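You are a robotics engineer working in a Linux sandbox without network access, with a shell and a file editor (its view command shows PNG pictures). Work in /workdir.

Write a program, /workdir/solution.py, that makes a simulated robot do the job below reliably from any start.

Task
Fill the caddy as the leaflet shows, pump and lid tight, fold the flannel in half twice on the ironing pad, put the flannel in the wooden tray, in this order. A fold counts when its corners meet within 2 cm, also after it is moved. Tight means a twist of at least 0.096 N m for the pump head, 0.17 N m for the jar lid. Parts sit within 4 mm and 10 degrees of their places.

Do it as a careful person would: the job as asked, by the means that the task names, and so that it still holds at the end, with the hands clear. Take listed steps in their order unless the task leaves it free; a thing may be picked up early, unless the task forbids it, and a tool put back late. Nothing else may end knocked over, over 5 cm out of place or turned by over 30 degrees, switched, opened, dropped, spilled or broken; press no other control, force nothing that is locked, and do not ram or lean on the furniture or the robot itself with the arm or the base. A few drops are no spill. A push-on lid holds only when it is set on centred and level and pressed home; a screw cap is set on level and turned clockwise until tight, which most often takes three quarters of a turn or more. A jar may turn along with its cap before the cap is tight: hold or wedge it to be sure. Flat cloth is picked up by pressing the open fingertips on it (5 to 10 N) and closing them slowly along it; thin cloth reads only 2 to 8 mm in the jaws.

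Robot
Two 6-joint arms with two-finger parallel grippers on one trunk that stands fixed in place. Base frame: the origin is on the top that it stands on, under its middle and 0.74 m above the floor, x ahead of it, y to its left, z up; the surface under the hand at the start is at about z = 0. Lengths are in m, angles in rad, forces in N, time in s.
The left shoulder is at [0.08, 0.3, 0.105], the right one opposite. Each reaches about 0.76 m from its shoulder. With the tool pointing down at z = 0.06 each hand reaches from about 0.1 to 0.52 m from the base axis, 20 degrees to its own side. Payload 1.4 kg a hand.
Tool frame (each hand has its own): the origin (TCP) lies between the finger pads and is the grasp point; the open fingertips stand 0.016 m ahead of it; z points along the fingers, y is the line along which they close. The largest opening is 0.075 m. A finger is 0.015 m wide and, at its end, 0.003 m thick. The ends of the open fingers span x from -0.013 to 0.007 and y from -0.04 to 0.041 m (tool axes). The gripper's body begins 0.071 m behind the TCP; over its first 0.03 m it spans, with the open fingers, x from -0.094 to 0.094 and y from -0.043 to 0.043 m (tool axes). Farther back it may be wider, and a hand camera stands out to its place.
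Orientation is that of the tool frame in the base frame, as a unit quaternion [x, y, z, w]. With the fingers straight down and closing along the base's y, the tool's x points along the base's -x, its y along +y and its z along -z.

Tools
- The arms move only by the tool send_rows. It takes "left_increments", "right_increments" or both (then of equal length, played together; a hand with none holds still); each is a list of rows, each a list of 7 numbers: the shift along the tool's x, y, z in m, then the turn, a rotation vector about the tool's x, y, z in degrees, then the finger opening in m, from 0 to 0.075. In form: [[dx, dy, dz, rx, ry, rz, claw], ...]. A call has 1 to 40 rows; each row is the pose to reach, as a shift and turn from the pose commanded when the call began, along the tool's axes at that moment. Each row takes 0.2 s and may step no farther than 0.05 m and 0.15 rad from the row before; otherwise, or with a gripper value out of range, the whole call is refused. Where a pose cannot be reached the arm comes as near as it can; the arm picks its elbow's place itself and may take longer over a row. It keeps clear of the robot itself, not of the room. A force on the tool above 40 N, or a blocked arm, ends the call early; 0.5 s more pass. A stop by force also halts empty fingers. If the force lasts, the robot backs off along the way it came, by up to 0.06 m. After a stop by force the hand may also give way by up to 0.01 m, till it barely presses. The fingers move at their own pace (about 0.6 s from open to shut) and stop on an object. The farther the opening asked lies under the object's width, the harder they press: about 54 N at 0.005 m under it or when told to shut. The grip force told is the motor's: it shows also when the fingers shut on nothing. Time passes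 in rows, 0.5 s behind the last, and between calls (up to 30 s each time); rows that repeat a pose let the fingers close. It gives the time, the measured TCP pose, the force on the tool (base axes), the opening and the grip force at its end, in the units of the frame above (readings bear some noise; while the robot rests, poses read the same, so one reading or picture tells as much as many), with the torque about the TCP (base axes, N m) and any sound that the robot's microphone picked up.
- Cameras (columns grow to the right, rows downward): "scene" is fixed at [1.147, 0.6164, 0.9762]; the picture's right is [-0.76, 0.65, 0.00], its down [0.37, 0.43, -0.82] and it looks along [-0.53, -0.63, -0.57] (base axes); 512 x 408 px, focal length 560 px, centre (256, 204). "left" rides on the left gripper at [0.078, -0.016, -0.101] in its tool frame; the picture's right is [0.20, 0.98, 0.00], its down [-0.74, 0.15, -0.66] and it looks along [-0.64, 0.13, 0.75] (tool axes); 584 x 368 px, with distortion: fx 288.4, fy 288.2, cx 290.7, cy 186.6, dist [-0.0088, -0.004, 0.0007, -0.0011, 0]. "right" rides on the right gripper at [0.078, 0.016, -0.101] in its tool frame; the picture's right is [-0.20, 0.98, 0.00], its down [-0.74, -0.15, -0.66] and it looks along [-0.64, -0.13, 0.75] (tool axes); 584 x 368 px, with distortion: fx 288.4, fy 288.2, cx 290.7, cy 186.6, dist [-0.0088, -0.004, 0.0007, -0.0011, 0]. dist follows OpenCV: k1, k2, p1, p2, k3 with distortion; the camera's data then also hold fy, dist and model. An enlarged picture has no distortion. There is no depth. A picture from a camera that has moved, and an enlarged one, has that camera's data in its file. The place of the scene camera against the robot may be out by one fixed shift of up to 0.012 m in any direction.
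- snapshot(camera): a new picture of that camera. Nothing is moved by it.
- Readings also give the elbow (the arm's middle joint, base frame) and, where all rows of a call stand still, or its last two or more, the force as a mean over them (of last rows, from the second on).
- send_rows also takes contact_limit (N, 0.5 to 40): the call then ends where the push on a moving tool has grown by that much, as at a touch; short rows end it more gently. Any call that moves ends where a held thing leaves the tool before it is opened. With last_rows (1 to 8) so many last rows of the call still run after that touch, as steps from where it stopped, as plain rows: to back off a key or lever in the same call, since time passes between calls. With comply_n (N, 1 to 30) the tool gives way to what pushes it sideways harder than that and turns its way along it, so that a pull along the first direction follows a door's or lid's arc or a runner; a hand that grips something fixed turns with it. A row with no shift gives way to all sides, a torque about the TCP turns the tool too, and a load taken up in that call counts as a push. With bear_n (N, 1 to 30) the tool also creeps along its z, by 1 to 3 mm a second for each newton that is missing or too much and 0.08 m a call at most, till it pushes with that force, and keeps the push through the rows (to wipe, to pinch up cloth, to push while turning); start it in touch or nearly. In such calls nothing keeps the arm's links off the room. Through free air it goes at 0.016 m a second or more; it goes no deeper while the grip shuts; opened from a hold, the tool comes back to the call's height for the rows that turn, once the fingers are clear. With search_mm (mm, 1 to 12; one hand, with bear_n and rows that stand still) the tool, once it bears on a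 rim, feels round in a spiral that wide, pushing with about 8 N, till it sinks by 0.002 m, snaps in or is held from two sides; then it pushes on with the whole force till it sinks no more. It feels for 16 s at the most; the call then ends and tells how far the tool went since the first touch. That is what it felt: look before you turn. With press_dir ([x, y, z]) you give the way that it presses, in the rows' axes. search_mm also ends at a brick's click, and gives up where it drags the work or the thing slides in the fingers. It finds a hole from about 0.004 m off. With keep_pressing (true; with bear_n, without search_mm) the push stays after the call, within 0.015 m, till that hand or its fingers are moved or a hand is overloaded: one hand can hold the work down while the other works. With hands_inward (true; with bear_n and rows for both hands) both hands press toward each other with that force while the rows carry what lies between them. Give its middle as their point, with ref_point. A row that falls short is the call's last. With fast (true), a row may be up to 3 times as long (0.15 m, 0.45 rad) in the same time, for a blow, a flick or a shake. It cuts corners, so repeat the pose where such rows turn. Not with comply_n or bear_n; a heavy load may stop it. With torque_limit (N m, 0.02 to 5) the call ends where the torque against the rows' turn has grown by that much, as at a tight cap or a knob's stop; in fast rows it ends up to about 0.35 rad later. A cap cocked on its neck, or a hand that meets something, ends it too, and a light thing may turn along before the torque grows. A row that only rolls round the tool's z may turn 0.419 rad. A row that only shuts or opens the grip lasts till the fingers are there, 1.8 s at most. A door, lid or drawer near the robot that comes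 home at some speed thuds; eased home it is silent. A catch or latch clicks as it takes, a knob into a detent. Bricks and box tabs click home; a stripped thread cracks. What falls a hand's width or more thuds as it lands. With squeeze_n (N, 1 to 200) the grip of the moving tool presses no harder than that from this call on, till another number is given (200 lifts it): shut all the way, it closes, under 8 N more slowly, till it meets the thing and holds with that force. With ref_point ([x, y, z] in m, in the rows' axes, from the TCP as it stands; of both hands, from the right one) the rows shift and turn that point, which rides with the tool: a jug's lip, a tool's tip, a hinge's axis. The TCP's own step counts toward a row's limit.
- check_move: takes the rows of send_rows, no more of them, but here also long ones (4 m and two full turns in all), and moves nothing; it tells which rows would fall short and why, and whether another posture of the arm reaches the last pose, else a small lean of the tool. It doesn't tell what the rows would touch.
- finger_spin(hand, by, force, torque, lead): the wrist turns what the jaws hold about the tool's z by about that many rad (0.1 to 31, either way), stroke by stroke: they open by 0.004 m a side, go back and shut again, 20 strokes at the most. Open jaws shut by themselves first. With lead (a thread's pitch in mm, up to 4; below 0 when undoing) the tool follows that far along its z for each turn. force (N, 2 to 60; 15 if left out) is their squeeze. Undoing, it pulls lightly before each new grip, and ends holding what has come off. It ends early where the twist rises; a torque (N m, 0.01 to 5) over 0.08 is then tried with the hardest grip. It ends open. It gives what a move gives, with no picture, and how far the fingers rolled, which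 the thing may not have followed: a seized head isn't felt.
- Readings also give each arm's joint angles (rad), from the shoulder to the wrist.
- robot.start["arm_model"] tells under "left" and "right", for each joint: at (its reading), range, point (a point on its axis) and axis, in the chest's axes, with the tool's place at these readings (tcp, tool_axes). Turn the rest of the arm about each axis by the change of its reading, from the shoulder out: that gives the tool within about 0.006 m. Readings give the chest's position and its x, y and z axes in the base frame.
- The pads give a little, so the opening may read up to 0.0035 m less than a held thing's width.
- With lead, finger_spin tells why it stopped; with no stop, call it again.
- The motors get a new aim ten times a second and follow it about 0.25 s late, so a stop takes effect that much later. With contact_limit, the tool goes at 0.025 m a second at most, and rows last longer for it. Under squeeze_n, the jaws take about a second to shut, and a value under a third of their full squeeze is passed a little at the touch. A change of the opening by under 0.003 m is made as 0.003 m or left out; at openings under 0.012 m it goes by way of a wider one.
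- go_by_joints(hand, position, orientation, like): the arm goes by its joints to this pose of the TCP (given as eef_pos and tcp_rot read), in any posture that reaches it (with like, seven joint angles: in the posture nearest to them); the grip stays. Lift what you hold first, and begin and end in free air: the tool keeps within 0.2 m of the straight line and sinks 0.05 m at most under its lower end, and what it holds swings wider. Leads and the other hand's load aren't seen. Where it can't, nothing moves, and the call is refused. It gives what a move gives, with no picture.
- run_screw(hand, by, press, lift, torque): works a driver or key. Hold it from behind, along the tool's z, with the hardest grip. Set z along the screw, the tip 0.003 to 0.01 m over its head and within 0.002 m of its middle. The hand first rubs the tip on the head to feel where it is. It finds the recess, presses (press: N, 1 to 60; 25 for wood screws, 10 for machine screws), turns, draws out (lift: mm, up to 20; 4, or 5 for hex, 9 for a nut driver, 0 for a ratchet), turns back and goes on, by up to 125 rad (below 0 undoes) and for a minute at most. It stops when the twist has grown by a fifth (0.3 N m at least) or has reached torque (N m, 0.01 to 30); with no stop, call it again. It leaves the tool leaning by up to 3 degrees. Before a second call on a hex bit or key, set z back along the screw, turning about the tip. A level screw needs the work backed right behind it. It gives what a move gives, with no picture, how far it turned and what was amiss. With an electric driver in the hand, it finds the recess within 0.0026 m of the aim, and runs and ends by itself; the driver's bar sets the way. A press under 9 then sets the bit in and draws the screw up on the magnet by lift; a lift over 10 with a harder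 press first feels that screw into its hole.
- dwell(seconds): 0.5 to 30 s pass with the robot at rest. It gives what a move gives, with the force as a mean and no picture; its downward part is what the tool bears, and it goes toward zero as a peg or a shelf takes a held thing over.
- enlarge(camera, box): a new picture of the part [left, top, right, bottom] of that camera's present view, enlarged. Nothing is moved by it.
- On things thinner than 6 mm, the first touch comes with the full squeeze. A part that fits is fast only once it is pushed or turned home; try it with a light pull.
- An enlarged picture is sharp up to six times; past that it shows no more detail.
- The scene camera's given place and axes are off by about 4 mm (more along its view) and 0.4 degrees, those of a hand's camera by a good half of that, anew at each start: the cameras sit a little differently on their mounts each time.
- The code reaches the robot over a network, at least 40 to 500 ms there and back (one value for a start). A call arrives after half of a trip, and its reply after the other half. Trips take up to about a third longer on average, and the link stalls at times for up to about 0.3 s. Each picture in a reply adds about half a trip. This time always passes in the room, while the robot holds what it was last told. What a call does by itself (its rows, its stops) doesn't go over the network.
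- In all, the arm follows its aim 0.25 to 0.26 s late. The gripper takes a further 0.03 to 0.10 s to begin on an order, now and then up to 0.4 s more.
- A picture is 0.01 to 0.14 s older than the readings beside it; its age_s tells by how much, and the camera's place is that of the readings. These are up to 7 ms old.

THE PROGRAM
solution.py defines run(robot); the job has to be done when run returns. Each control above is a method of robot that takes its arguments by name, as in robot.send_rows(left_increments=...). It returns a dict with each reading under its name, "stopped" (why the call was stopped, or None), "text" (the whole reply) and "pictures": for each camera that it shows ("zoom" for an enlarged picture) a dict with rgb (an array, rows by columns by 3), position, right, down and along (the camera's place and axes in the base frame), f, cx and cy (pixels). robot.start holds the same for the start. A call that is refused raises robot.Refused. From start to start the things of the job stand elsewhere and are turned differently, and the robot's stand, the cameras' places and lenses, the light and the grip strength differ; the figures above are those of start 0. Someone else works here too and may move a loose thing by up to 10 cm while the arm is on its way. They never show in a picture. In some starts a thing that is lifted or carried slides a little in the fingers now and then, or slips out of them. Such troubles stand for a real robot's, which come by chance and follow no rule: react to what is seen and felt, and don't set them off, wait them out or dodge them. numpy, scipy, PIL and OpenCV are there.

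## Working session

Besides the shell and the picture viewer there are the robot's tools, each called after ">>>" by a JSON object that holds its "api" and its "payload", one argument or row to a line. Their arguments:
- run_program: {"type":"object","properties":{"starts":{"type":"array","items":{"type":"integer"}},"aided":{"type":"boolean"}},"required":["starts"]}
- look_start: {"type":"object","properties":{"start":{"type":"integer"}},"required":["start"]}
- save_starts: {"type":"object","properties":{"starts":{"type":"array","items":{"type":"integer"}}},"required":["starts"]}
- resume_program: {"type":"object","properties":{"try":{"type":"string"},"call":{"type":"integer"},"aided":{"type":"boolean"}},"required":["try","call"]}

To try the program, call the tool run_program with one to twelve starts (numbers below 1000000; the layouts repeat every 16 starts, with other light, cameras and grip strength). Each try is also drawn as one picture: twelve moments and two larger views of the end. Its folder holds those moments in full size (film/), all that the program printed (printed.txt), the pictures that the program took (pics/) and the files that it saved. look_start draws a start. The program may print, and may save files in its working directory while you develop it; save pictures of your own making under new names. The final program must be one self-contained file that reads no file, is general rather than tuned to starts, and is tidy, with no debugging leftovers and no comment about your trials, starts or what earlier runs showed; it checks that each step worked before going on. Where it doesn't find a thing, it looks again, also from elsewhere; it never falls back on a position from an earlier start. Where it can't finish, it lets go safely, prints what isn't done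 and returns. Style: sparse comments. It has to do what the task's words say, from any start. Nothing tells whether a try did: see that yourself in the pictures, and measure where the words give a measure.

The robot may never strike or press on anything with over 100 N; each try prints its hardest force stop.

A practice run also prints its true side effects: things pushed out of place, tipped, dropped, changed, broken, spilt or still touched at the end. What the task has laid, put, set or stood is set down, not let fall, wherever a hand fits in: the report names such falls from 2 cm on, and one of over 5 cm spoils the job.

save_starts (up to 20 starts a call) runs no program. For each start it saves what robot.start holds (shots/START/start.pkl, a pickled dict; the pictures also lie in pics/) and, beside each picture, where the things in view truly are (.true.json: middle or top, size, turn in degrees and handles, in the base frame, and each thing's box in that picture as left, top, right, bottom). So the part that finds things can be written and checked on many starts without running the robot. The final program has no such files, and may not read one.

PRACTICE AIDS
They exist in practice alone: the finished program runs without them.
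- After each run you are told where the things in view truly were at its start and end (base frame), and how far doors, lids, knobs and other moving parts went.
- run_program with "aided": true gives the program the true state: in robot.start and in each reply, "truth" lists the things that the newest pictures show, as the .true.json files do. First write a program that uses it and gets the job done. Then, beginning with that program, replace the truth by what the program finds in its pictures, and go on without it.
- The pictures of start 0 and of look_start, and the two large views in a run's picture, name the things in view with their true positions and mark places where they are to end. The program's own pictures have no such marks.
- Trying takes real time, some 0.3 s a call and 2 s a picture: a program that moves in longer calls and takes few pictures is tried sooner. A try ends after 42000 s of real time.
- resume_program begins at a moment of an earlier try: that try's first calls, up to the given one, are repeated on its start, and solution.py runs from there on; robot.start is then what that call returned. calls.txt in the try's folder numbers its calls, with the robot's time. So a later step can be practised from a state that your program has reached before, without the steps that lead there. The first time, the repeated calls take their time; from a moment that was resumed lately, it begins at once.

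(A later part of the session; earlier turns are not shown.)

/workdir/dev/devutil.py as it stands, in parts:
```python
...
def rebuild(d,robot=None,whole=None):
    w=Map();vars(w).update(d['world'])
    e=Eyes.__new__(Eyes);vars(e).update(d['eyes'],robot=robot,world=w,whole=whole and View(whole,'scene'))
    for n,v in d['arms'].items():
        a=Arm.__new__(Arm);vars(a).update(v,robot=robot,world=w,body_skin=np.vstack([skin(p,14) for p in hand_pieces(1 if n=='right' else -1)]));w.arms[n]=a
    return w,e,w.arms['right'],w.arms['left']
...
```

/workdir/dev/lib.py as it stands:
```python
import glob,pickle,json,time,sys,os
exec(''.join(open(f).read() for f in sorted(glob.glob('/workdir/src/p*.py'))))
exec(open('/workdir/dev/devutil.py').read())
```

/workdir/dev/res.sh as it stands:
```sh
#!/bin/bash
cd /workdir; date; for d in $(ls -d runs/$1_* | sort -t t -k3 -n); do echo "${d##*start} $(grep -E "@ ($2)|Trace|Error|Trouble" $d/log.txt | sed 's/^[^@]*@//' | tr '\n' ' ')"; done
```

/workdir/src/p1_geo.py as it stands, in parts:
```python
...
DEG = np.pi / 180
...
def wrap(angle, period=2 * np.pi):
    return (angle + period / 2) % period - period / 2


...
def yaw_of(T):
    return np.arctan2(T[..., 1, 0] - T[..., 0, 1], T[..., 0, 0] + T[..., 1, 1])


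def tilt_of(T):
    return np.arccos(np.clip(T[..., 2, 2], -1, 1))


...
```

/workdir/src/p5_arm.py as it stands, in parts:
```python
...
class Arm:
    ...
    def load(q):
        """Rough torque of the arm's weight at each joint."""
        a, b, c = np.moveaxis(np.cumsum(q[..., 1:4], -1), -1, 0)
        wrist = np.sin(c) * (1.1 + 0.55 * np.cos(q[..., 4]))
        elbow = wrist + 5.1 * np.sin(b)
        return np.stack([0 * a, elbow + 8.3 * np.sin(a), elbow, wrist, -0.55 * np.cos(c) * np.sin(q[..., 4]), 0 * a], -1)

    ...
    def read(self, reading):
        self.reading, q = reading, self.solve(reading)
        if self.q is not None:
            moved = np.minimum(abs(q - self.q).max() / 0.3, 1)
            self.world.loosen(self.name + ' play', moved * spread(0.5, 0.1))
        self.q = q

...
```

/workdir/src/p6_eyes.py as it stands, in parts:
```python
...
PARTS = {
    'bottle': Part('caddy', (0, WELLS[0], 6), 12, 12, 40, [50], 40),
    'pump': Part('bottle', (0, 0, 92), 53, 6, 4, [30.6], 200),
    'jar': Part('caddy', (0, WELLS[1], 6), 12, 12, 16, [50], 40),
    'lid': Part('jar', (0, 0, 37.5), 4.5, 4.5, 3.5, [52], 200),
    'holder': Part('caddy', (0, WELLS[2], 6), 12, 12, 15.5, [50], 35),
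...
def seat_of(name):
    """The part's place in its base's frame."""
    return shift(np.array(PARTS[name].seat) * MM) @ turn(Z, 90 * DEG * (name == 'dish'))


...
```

```bash
cd /workdir; for s in 48 52 49 53; do echo == $s; grep -h '@ TR\|@ LOW\|@ !!' runs/038_start$s/log.txt | sed 's/^\[[0-9 ]*\] @ //' | cut -c1-60 | paste - - ; done
```

```text
== 48
LOW bott s1 ok [0,1,0] t1 [230,-614]90	TR pump v0 o1.5 ok n5 20s h2.3 drag0 tilt 0
TR pump v1 o1.5 ok n2 11s h2.7 drag0 tilt 0	TR pump v2 o1.5 FAIL n9 36s h5.5 drag0 tilt 0
TR pump v3 o1.5 FAIL n9 36s h6.4 drag0 tilt 0	TR pump v4 o1.5 FAIL n0 19s h5.7 drag0 tilt 1
TR pump v5 o1.5 ok n0 3s h2.0 drag0 tilt 1	TR pump v0 o2.2 FAIL n9 36s h6.6 drag0 tilt 0
TR pump v1 o2.2 ok n1 7s h1.9 drag0 tilt 1	TR pump v2 o2.2 FAIL n9 36s h6.5 drag0 tilt 0
TR pump v3 o2.2 FAIL n9 36s h6.1 drag0 tilt 0	TR pump v4 o2.2 FAIL n0 19s h5.6 drag0 tilt 0
TR pump v5 o2.2 ok n0 3s h0.1 drag2 tilt 0	TR pump v0 o3.0 ok n1 11s h2.6 drag1 tilt 1
TR pump v1 o3.0 FAIL n9 36s h11.2 drag0 tilt 2	TR pump v2 o3.0 FAIL n9 36s h11.6 drag0 tilt 1
TR pump v3 o3.0 FAIL n9 36s h11.5 drag0 tilt 1	TR pump v4 o3.0 ok n0 20s h-1.6 drag0 tilt 1
TR pump v5 o3.0 ok n0 3s h0.8 drag0 tilt 2	LOW pump s1 ok [3,-1,1] t1 [228,-609]89
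== 52
LOW bott s9 FAIL [-2,3,9] t1 [231,-612]90	LOW bott s9 FAIL [-2,1,9] t1 [231,-609]91
LOW bott s9 FAIL [-1,3,9] t0 [232,-607]91	!! the bottle does not go into its place
LOW bott s0 FAIL [4,-1,3] t1 [232,-607]91	LOW bott s0 ok [-2,-2,2] t1 [232,-607]91
LOW bott s9 FAIL [-3,0,10] t1 [230,-605]90	LOW bott s9 FAIL [-2,0,9] t0 [229,-602]90
LOW bott s1 ok [-1,0,2] t1 [229,-601]90	TR pump v4 o1.5 FAIL n0 18s h6.2 drag0 tilt 0
TR pump v5 o1.5 FAIL n29 48s h6.6 drag0 tilt 0	TR pump v0 o1.5 FAIL n9 35s h6.6 drag0 tilt 0
TR pump v1 o1.5 ok n6 25s h0.5 drag1 tilt 1	TR pump v2 o1.5 ok n3 14s h1.9 drag0 tilt 1
TR pump v3 o1.5 ok n0 4s h1.1 drag0 tilt 1	TR pump v4 o2.2 ok n0 19s h-1.1 drag2 tilt 0
TR pump v5 o2.2 ok n16 28s h2.3 drag4 tilt 3	TR pump v0 o2.2 ok n3 17s h1.9 drag1 tilt 2
TR pump v1 o2.2 ok n0 3s h1.0 drag0 tilt 2	TR pump v2 o2.2 FAIL n9 36s h11.3 drag1 tilt 2
TR pump v3 o2.2 FAIL n9 35s h10.6 drag0 tilt 2	TR pump v4 o3.0 FAIL n0 18s h9.3 drag0 tilt 5
TR pump v5 o3.0 FAIL n29 48s h9.9 drag1 tilt 3	TR pump v0 o3.0 FAIL n9 36s h9.7 drag0 tilt 2
TR pump v1 o3.0 FAIL n9 36s h9.4 drag0 tilt 4	TR pump v2 o3.0 FAIL n9 36s h4.9 drag1 tilt 4
TR pump v3 o3.0 ok n1 10s h0.9 drag1 tilt 4	LOW pump s3 ok [0,0,3] t1 [222,-593]87
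== 49
LOW hold s8 ok [1,1,-1] t1 [179,-665]90	LOW teal s9 FAIL [-1,0,4] t1 [179,-665]90
LOW teal s9 FAIL [-2,0,5] t1 [179,-665]90	LOW teal s1 ok [-2,2,0] t1 [179,-665]90
TR shade v1 o1.5 ok n9 34s h2.5 drag1 tilt 0	TR shade v2 o1.5 FAIL n9 37s h4.3 drag0 tilt 0
TR shade v3 o1.5 ok n0 3s h1.8 drag0 tilt 0	TR shade v4 o1.5 ok n0 19s h0.3 drag0 tilt 0
TR shade v5 o1.5 FAIL n29 52s h6.5 drag0 tilt 0	TR shade v0 o1.5 FAIL n9 34s h4.1 drag0 tilt 0
TR shade v1 o2.2 ok n3 14s h2.6 drag0 tilt 0	TR shade v2 o2.2 FAIL n9 34s h4.8 drag1 tilt 0
TR shade v3 o2.2 FAIL n9 34s h7.9 drag0 tilt 0	TR shade v4 o2.2 ok n0 19s h0.1 drag1 tilt 0
TR shade v5 o2.2 FAIL n29 51s h8.0 drag0 tilt 0	TR shade v0 o2.2 FAIL n9 34s h4.0 drag1 tilt 0
TR shade v1 o3.0 ok n0 3s h1.8 drag0 tilt 0	!! a move was refused: row 1 steps farther than a row can; n
LOW shad s0 ok [-3,-2,0] t0 [179,-664]90	TR shade v1 o1.5 ok n0 2s h2.1 drag0 tilt 0
TR shade v2 o1.5 FAIL n9 34s h8.1 drag0 tilt 0	TR shade v3 o1.5 FAIL n9 34s h7.6 drag0 tilt 0
TR shade v4 o1.5 ok n0 15s h1.3 drag1 tilt 0	TR shade v5 o1.5 ok n9 15s h2.7 drag0 tilt 0
TR shade v0 o1.5 FAIL n9 35s h7.3 drag1 tilt 0	TR shade v1 o2.2 FAIL n9 34s h3.5 drag1 tilt 0
TR shade v2 o2.2 FAIL n9 34s h4.9 drag1 tilt 0	TR shade v3 o2.2 ok n0 3s h1.4 drag1 tilt 0
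TR shade v4 o2.2 FAIL n0 19s h5.6 drag1 tilt 1	TR shade v5 o2.2 FAIL n29 45s h8.1 drag0 tilt 0
TR shade v0 o2.2 ok n3 14s h2.1 drag0 tilt 0	TR shade v1 o3.0 FAIL n9 34s h4.5 drag1 tilt 0
TR shade v2 o3.0 FAIL n9 34s h4.1 drag0 tilt 0	TR shade v3 o3.0 ok n0 3s h1.9 drag0 tilt 0
TR shade v4 o3.0 ok n0 7s h-1.5 drag0 tilt 0	TR shade v5 o3.0 FAIL n29 43s h7.1 drag0 tilt 0
TR shade v0 o3.0 ok n0 3s h1.0 drag0 tilt 0	LOW shad s0 ok [-1,1,1] t0 [177,-664]91
== 53
LOW hold s0 ok [-2,0,0] t0 [230,-615]90	LOW teal s1 ok [0,-1,1] t1 [230,-615]90
TR shade v5 o1.5 FAIL n29 42s h7.0 drag0 tilt 0	TR shade v0 o1.5 FAIL n9 34s h4.0 drag0 tilt 0
TR shade v1 o1.5 FAIL n9 34s h4.2 drag0 tilt 0	TR shade v2 o1.5 FAIL n9 34s h3.6 drag1 tilt 0
TR shade v3 o1.5 FAIL n9 34s h7.2 drag0 tilt 0	TR shade v4 o1.5 ok n0 17s h-0.2 drag1 tilt 0
TR shade v5 o2.2 FAIL n29 43s h7.5 drag0 tilt 0	TR shade v0 o2.2 FAIL n9 34s h7.0 drag0 tilt 0
TR shade v1 o2.2 ok n1 6s h0.8 drag0 tilt 0	TR shade v2 o2.2 ok n0 3s h2.0 drag0 tilt 0
TR shade v3 o2.2 ok n5 20s h1.9 drag0 tilt 0	TR shade v4 o2.2 ok n0 19s h0.8 drag0 tilt 3
TR shade v5 o3.0 ok n22 36s h2.2 drag0 tilt 0	TR shade v0 o3.0 FAIL n9 34s h5.6 drag1 tilt 0
TR shade v1 o3.0 ok n7 27s h2.3 drag0 tilt 0	TR shade v2 o3.0 FAIL n9 34s h7.6 drag0 tilt 0
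TR shade v3 o3.0 FAIL n9 34s h7.0 drag0 tilt 0	TR shade v4 o3.0 FAIL n0 19s h6.2 drag0 tilt 0
LOW shad s3 ok [1,-3,1] t1 [227,-613]91	
```

```bash
cd /workdir; for s in 50 54 51 55; do echo == $s; grep -h '@ TR' runs/038_start$s/log.txt | awk '{k=$5" "$6; n[k]++; if($8=="ok") o[k]++} END{for(k in n) print k, o[k]+0"/"n[k]}' | sort | paste -s; grep -h '@ LOW\|@ !!' runs/038_start$s/log.txt | cut -c1-80 | head -14 | paste - -; done
```

```text
== 50
dish v0 1/45	dish v1 1/45	dish v2 0/45	dish v3 7/45	dish v4 13/45	dish v5 3/45
[33 53] @ LOW bott s1 ok [0,1,0] t0 [230,-614]90	[75 114] @ LOW jar s0 ok [1,0,0] t1 [230,-614]90
[105 155] @ LOW hold s0 ok [-2,0,0] t1 [230,-614]90	[465 979] @ LOW dish s18 FAIL [-1,1,7] t1 [222,-610]91
[780 1759] @ LOW dish s18 FAIL [-1,-2,9] t0 [222,-600]92	[1085 2515] @ LOW dish s18 FAIL [-1,-1,9] t0 [223,-602]91
[1086 2516] @ !! the dish does not go into its place	[1099 2552] @ LOW dish s0 ok [-14,6,0] t1 [223,-602]91
[1161 2644] @ LOW dish s0 ok [-2,3,0] t0 [223,-602]91	[1496 3425] @ LOW dish s18 FAIL [-1,-1,6] t1 [222,-604]91
[1811 4174] @ LOW dish s18 FAIL [1,0,8] t0 [224,-597]91	[2128 4922] @ LOW dish s18 FAIL [0,-2,6] t1 [222,-597]91
[2129 4924] @ !! the dish does not go into its place	[2145 4945] @ LOW dish s0 ok [1,5,2] t1 [222,-597]91
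== 54
dish v0 3/23	dish v1 2/23	dish v2 0/22	dish v3 6/22	dish v4 11/22	dish v5 0/22
[33 57] @ LOW bott s1 ok [0,0,0] t1 [230,-615]90	[63 104] @ LOW jar s0 ok [0,-2,0] t1 [230,-615]90
[102 163] @ LOW hold s1 ok [-2,1,0] t0 [230,-615]90	[132 204] @ LOW dish s0 ok [-2,1,-1] t0 [230,-615]90
[461 1002] @ LOW dish s38 FAIL [-1,0,5] t0 [230,-614]90	[769 1744] @ LOW dish s38 FAIL [0,2,8] t0 [227,-617]91
[1082 2521] @ LOW dish s38 FAIL [-1,1,9] t0 [224,-615]93	[1083 2523] @ !! the dish does not go into its place
[1096 2542] @ LOW dish s0 ok [2,1,0] t0 [224,-615]93	[1119 2575] @ !! the dish slipped out of the hand
[1453 3394] @ LOW dish s38 FAIL [0,0,7] t0 [225,-615]92	[1757 4120] @ LOW dish s38 FAIL [-1,0,6] t0 [228,-617]91
[2066 4866] @ LOW dish s38 FAIL [0,1,5] t0 [227,-613]91	[2067 4868] @ !! the dish does not go into its place
== 51
rest v0 1/45	rest v1 1/45	rest v2 0/45	rest v3 6/45	rest v4 11/45	rest v5 0/45
[37 64] @ LOW bott s5 FAIL [-4,1,11] t4 [229,-613]90	[52 84] @ LOW bott s1 ok [-2,0,1] t0 [228,-612]89
[70 111] @ !! the jar slipped out of the hand	[104 158] @ LOW jar s0 ok [1,-1,0] t1 [228,-612]89
[145 232] @ LOW hold s9 FAIL [0,0,11] t1 [228,-612]89	[161 252] @ LOW hold s2 ok [0,2,-1] t1 [228,-612]89
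[179 277] @ !! the dish slipped out of the hand	[213 320] @ LOW dish s0 ok [-1,0,-1] t1 [228,-612]89
[252 374] @ LOW dish s4 ok [0,-1,2] t2 [228,-612]90	[589 1138] @ LOW rest s18 FAIL [1,-1,4] t0 [229,-607]89
[901 1837] @ LOW rest s18 FAIL [1,0,4] t0 [230,-606]88	[1216 2547] @ LOW rest s18 FAIL [0,0,7] t0 [224,-605]90
[1217 2548] @ !! the rest does not go into its place	[1230 2561] @ LOW rest s0 ok [1,1,1] t0 [224,-605]90
== 55

[44 76] @ LOW bott s2 ok [-1,1,1] t0 [230,-614]90	[74 126] @ LOW jar s0 ok [1,1,-1] t0 [230,-614]90
[115 212] @ LOW hold s9 FAIL [-1,-2,10] t1 [230,-614]90	[135 251] @ LOW hold s6 ok [1,1,-3] t1 [230,-614]90
[165 300] @ LOW dish s0 ok [-2,-2,1] t0 [230,-614]90	[228 414] @ LOW dish s9 FAIL [0,2,6] t1 [230,-614]90
[248 463] @ LOW dish s9 FAIL [1,2,6] t0 [230,-613]90	[268 515] @ LOW dish s9 FAIL [0,0,4] t0 [229,-613]91
[269 517] @ !! the dish does not go into its place	[282 537] @ LOW dish s0 FAIL [2,-3,4] t1 [229,-613]91
[296 556] @ LOW dish s0 FAIL [-3,-3,4] t2 [229,-613]91	[310 575] @ LOW dish s0 ok [-2,-1,1] t1 [229,-613]91
[356 665] @ LOW dish s9 FAIL [1,0,6] t0 [228,-612]91	[376 715] @ LOW dish s9 FAIL [1,1,5] t1 [227,-612]92
```

```bash
cd /workdir; ls runs/036_start2 | grep -v 'look\|ckpt'; ls -d src_bak*; grep -n 'def lower' -A42 runs/036_start2/solution.py 2>/dev/null | head -70
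```

```text
calls.txt
film
film.png
log.txt
pics
printed.txt
solution.py
src_bak_030
src_bak_032
src_bak_033
src_bak_035
1485:    def lower(self, part, target, stride):
1486-        """Lowers the held part; where it stays on the rim, tries again a stride to each side."""
1487-        world, arm, name = self.world, self.arm, self.arm.held
1488-
1489-        def tool(height, aside=0 * Z):
1490-            return self.holding(target() @ shift((aside + np.multiply.outer(height, Z)) * MM))
1491-
1492-        def height():
1493-            return (inv(target()) @ world[name])[2, 3] / MM
1494-
1495-        for clear, within in ((9, MM), (3, 0.4 * MM)):
1496-            arm.steady(tool(part.rim + clear), within, place_of(world.value[name]))
1497-            self.look(target())
1498-        for aside in [0 * Z, *stride * turn(Z, RANDOM.uniform(0, 1) + np.arange(0, 360, 60) * DEG)[:, :3, 0]]:
1499-            arm.shiver(tool(part.rim + 2.5, aside))
1500-            arm.shiver(tool(max(part.rim - 7, -2), aside))
1501-            if not part.rim or height() < part.rim - min(0.55 * part.rim, 3.5):
1502-                break
1503-        else:
1504-            return False
1505-        press = np.array([0.5, 1.5, 3, 3, 1]) * (1 if part.rim else 0.3)
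1506-        arm.bear(tool(np.array([max(height(), 0) / 2, 0, 0, 0, 0]), aside), place_of(target()), press)
1507-        self.look(target())
1508-        return height() < 2.8 and tilt_of(world[name]) < 5 * DEG
1509-
1510-    def release(self, grip, T, base):
1511-        """Lets go of the part, which now stands at T, and draws the hand back."""
1512-        name, self.arm.held = self.arm.held, None
1513-        self.arm.jaws(grip.width)
1514-        self.world.put(name, T, spread((1, 1, 0.5), (0.5, 0.5, 2)) if base else spread((2, 2, 0.03), (0.02, 0.02, 3)), base)
1515-        self.withdraw(name)
1516-
1517-    def withdraw(self, name):
1518-        T = self.arm.pose
1519-        way = self.best_of(name, T[None], 0, 0, self.arm.width, 0).way
1520-        move({self.arm: [shift(APPROACH * (-T[:3, 2] if way is None else way)) @ T]}, 10 * MM)
1521-
1522-    def twist(self, angle, push):
1523-        """Turns the held cap clockwise while bearing down on it; tells the twist that it took, or None if stopped."""
1524-        world, arm = self.world, self.arm
1525-        cap = world[arm.held]
1526-        axis = shift(place_of(self.seat(arm.held)) * [1, 1, 0] + cap[2, 3] * Z) @ turn(Z, yaw_of(cap))
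1527-        ramp = np.linspace(0, 1, 4 + int(push / 4))[1:]
--
2098:def lower(self,part,target,stride):
2099-    name=self.arm.held;STATE['pk']=[];o=0*Z
2100-    if STATE.get('off') and part.rim and stride==1.2: a=RANDOM.uniform(0,6.28);o=STATE['off']*np.array([np.cos(a),np.sin(a),0])
2101-    t=STATE['t'];STATE['tg']=target;ok=_lower(self,part,lambda:target()@shift(o*MM),stride);T=inv(target())@self.world[name];STATE['tg']=None
2102-    log('@ LOW',name[:4],'o%.1f'%norm(o),'p',*['%.1f'%z for z in STATE['pk'][1::2]],'ok' if ok else 'FAIL',I(T[:3,3]),'t%.0f'%(tilt_of(T)/DEG),caddy_at());return ok
2103-Caddy.lower=lower
2104-_shiver=Arm.shiver
2105-def shiver(self,goal,trust=0):
2106-    r=_shiver(self,goal,trust);log('   shiver trust',trust,'miss',((self.tip-tips(goal))*1000).round(1))
2107-    if STATE.get('tg') and not STATE.get('insteady'): STATE['pk'].append((inv(STATE['tg']())@self.world[self.held])[2,3]*1000)
2108-    return r
2109-Arm.shiver=shiver
2110-_steady=Arm.steady
2111-def steady(self,*a):
2112-    STATE['insteady']=1;r=_steady(self,*a);STATE['insteady']=0
2113-    if not r: log('@ UNSTEADY',((self.tip-tips(a[0]))*1000).round(1))
2114-    return r
2115-Arm.steady=steady
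2116-_twist=Caddy.twist
2117-def twist(self,a,push):
2118-    name=self.arm.held;d=dyaw(name,PARTS[name].base);r=_twist(self,a,push)
2119-    log('@ TW',name,'%.0f N%.0f'%(a/DEG,push),r,'before %.0f'%(d%360),caddy_at());return r
2120-Caddy.twist=twist
2121-_ti=Trouble.__init__
2122-def ti(s,m): log('@ !!',m);_ti(s,m)
2123-Trouble.__init__=ti
```

```bash
cd /workdir; awk '/^\[(16[0-9]|17[0-9]|18[0-9]|19[0-9]|20[0-9]|21[0-9]|22[0-9]) /' runs/038_start55/log.txt | grep -v send_rows | cut -c1-170 | tail -42
```

```text
[175 314]    step miss [ 1.  -1.4  7.5]
[177 314] look#35 cpu 0.1  lid7 dis6 soa1 fin10 || lid8 dis8 soa7 blo9 ERR dish[-2  4  0] soap[ 0  3 -1]
[178 318]    step miss [-1.3  0.4 -7.2]
[179 319]    step miss [1.9 0.1 3.8]
[182 324]    step miss [-0.3  0.8 -3. ]
[183 325]    step miss [-1.   1.1 -0.9]
[184 327]    step miss [ 1.7 -1.4  7.5]
[187 332]    step miss [-0.7  1.2 -3. ]
[188 333]    step miss [ 0.9 -0.9 -1.3]
[189 335]    step miss [-0.6  0.8 -2.9]
[192 340]    step miss [0.3 0.6 0.2]
[196 343] look#36 cpu 0.3  lid7 dis7 fin10 || cad9 fla10 pad9 lea10 bot8 lid9 dis9 res9 hol9 jar7 soa7 blo9 sha8 pum7 ERR dish[-3  4  0] soap[ 0  3 -1]
[196 343] < grasp False cpu 0.9
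[196 343] > plan dish
[196 343] < plan Grip(m9.5 pitch22 yaw-41 side0 way[-0.1  0.1  1. ]) None cpu 0.1
[196 343] > grasp dish
[199 346] look#37 cpu 0.3  lid7 dis7 fin10 || cad10 fla10 pad9 lea10 bot8 lid9 dis9 res10 hol9 jar7 soa7 blo8 sha8 pum8 ERR dish[-3  4  0] soap[ 0  3 -1]
[200 350]    step miss [0.1 0.8 1.8]
[201 351]    step miss [ 0.6 -0.   3.1]
[202 353]    step miss [-0.6 -0.8 -2.4]
[204 353] look#38 cpu 0.1  lid7 dis6 soa5 fin10 || lid7 dis8 soa7 blo8 ERR dish[-3  4  0] soap[ 0  3 -1]
[205 356]    step miss [ 0.3 -0.9  4.1]
[206 358]    step miss [ 0.4  0.7 -3.7]
[208 361] @ GR [ 0.8 -0.7 -0.7] -0.6
[208 361] < grasp True cpu 0.5
[209 362] > bring
[212 367] look#39 cpu 2.3  cad9 fla10 pad10 dis7 hol5 jar4 blo9 || cad10 fla10 pad10 lea10 bot8 lid9 dis9 res10 hol9 tea9 jar7 soa7 blo9 sha8 pum8 ERR soap[ 0  3 -1]
[213 372]    step miss [0.4 0.2 0.8]
[215 372] look#40 cpu 0.6  cad9 fla10 pad10 dis7 hol5 jar3 blo10 || cad7 fla10 pad10 dis6 res10 hol9 jar7 ERR soap[ 0  3 -1]
[216 376]    step miss [-1.4  0.6 -1.4]
[218 376] look#41 cpu 1.3  cad7 pad10 dis9 hol5 jar4 blo2 || cad7 fla10 pad10 dis8 res10 hol9 jar7 ERR soap[ 0  3 -1]
[219 380]    bear z 11.6 [-2.9 -0.5 -1.4]
[220 384]    bear z 12.2 [-2.9 -0.2 -0.8]
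[221 388]    bear z 11.8 [-2.5 -0.4 -1.2]
[222 391]    bear z 11.9 [-2.3 -0.2 -1.1]
[223 395]    bear z 12.1 [-2.4  0.  -0.9]
[224 399]    bear z 12.0 [-1.9  0.  -1. ]
[225 402]    bear z 11.7 [-2.1  0.3 -1.3]
[226 406]    bear z 11.9 [-1.7  0.4 -1.1]
[227 410]    bear z 12.0 [-2.1 -0.1 -1. ]
[228 414]    bear z 11.8 [-2.1 -0.2 -1.2]
[228 414] @ LOW dish s9 FAIL [0,2,6] t1 [230,-614]90
```

```bash
cd /workdir; cp -r src src_bak_038; cat dev/ed.py; tail -qn1 runs/036_start*/log.txt | cut -c1-30 | paste -s; grep -h -B3 'slipped' runs/038_start5[14]/log.txt | cut -c1-220 | head -24
```

```text
def sub(f,a,b):
    f='/workdir/src/'+f if not f.startswith('/') and not f.startswith('dev') else f
    s=open(f).read();assert s.count(a)==1,(f,a,s.count(a));open(f,'w').write(s.replace(a,b))
def between(f,a,b,new):
    f='/workdir/src/'+f if not f.startswith('dev') else f
    s=open(f).read();assert s.count(a)==1,(a,s.count(a));i=s.index(a);j=s.index(b,i+1) if b else len(s);open(f,'w').write(s[:i]+new+s[j:])
[915 1707] @ DONE		[1004 2047] @ DONE	[876 1922] @ DONE						[981 1870] @ DONE
[69 109]    send_rows 2 {} r p[ 323.3 -538.9   38.8] F[ 1.4 -1.7 -1.1] M[-0.03 -0.05  0.  ] w49.0 g33  
[69 109] > bring
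[70 111]    send_rows 30 {} r p[ 326.5 -546.1  108.8] F[-2.2  2.1 -1. ] M[-0.03 -0.01 -0.01] w15.2 g0 stopped in row 5 (right hand): the held thing left the tool; the commanded pose is now the measured one stopped in row
[70 111] @ !! the jar slipped out of the hand
--
[178 274]    send_rows 2 {} r p[ 496.4 -662.8   36.1] F[-7.9  3.6 -2.6] M[-0.01 -0.03  0.02] w54.5 g30  
[178 274] > bring
[179 277]    send_rows 10 {} r p[ 446.5 -707.1   96.1] F[-6.7  4.  -1.9] M[-0.02 -0.04  0.04] w0.0 g0 stopped in row 5 (right hand): the held thing left the tool; the commanded pose is now the measured one stopped in row
[179 277] @ !! the dish slipped out of the hand
--
[1118 2573]    send_rows 2 {} r p[ 431.4 -652.1   46.2] F[-5.8  5.1 -3.2] M[-0.07 -0.05 -0.05] w54.5 g35  
[1118 2573] > bring
[1119 2575]    send_rows 18 {} r p[ 394.1 -641.9  131.7] F[-0.9  0.5 -0.1] M[-0.02 -0.02 -0.01] w4.1 g0 stopped in row 4 (right hand): the held thing left the tool; the commanded pose is now the measured one stopped in r
[1119 2575] @ !! the dish slipped out of the hand
--
[2558 6047]    send_rows 14 {} r p[ 216.  -527.2   44.7] F[ 3.5 -4.5 -0.4] M[0.07 0.   0.07] w54.2 g32  
[2558 6047]    bear z 11.8 [-0.2 -0.1 -1.2]
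[2559 6049]    send_rows 14 {} r p[ 214.9 -524.1   46.1] F[-2.1  1.4  0.4] M[ 0.01 -0.04  0.04] w31.3 g0 stopped in row 5 (right hand): the held thing left the tool; the commanded pose is now the measured one stopped in 
[2559 6049] @ !! the dish slipped out of the hand
--
    self.moved(rows, order(self.robot, {self: rows}, **options), loaded)
    ~~~~~~~~~~^^^^^^^^^^^^^^^^^^^^^^^^^^^^^^^^^^^^^^^^^^^^^^^^^^^^^^^^^^
  File "solution.py", line 972, in moved
    raise Slip('the %s slipped out of the hand' % self.held)
```

```bash
cd /workdir; cat > /tmp/y.py <<'E'
exec(open('/workdir/dev/lib.py').read())
import re
for d,n,tn,bn in (('038_start50','dish','soap dish','bamboo caddy'),('038_start54','dish','soap dish','bamboo caddy'),('038_start51','rest','slatted soap rest','soap dish'),('038_start55','dish','soap dish','bamboo caddy')):
    out=[]
    for f in sorted(glob.glob('runs/%s/look*.pkl'%d))[20:400:6]:
        p=pickle.load(open(f,'rb'));w,e,R,L=rebuild(p['state']);t=p['truth']
        if R.held==n and w[n][2,3]<.03 and w[n][0,3]<.26:
            b=PARTS[n].base;m=wrap(yaw_of(inv(w[b]@seat_of(n))@w[n]),np.pi)/DEG;tr=wrap(t[tn]['yaw']-t[bn]['yaw'],180)
            out.append('%.1f/%.0f,t%.0f/%d'%(m,tr,tilt_of(w[n])/DEG,t[tn]['tilt']))
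    print(d,*out[:22])
E
python /tmp/y.py
```

```text
038_start50 -0.4/-1,t0/2 -0.3/0,t0/5 -0.2/1,t0/1 -0.3/-1,t0/2 -0.2/1,t0/1 -0.2/0,t0/0 -0.6/-2,t0/5 -0.1/-1,t0/1 -0.2/-1,t0/1 -0.2/-1,t0/0 0.1/1,t0/1 -0.1/0,t0/1 -0.3/-1,t0/1 -0.1/0,t0/0 -0.1/-1,t0/1 -0.2/-1,t1/2 -0.3/-1,t0/1 -0.1/0,t1/1 -0.3/0,t0/1 -0.1/-1,t0/1 -0.2/-1,t0/1 -0.2/-2,t0/1
038_start54 0.0/0,t0/2 0.1/0,t0/1 -0.0/0,t0/2 -0.2/0,t0/1 -0.3/0,t0/2 -0.2/0,t0/1 -0.2/0,t1/1 0.1/0,t1/1 0.1/0,t1/1 -0.1/-1,t0/3 -0.0/-1,t0/3 -0.1/-1,t0/3 -0.1/0,t0/3 -0.1/0,t0/3 0.2/0,t1/1 -0.1/0,t0/2 0.1/0,t0/3 0.2/0,t0/2 0.1/0,t0/2 0.2/1,t0/1 0.1/0,t0/2 -0.0/0,t0/3
038_start51 -0.2/-1,t0/0 -0.2/-2,t0/0 0.1/0,t0/1 0.1/0,t0/0 0.1/-1,t0/1 0.1/-1,t0/1 -0.0/-1,t1/1 0.2/0,t0/1 -0.2/-1,t0/1 0.0/-1,t1/1 -0.1/0,t0/0 -0.3/-2,t0/1 -0.1/0,t0/1 0.1/0,t0/2 -0.0/-3,t0/1 0.2/-1,t0/0 0.3/-1,t0/0 0.1/-1,t0/1 0.0/-1,t0/0 -0.0/-1,t0/1 -0.0/-1,t0/1 0.0/0,t1/1
038_start55 -0.4/0,t1/1 -0.2/0,t0/4 -0.1/0,t1/1 -0.1/-1,t0/3 -0.1/0,t0/2 0.1/-1,t0/3 0.3/0,t0/1
```

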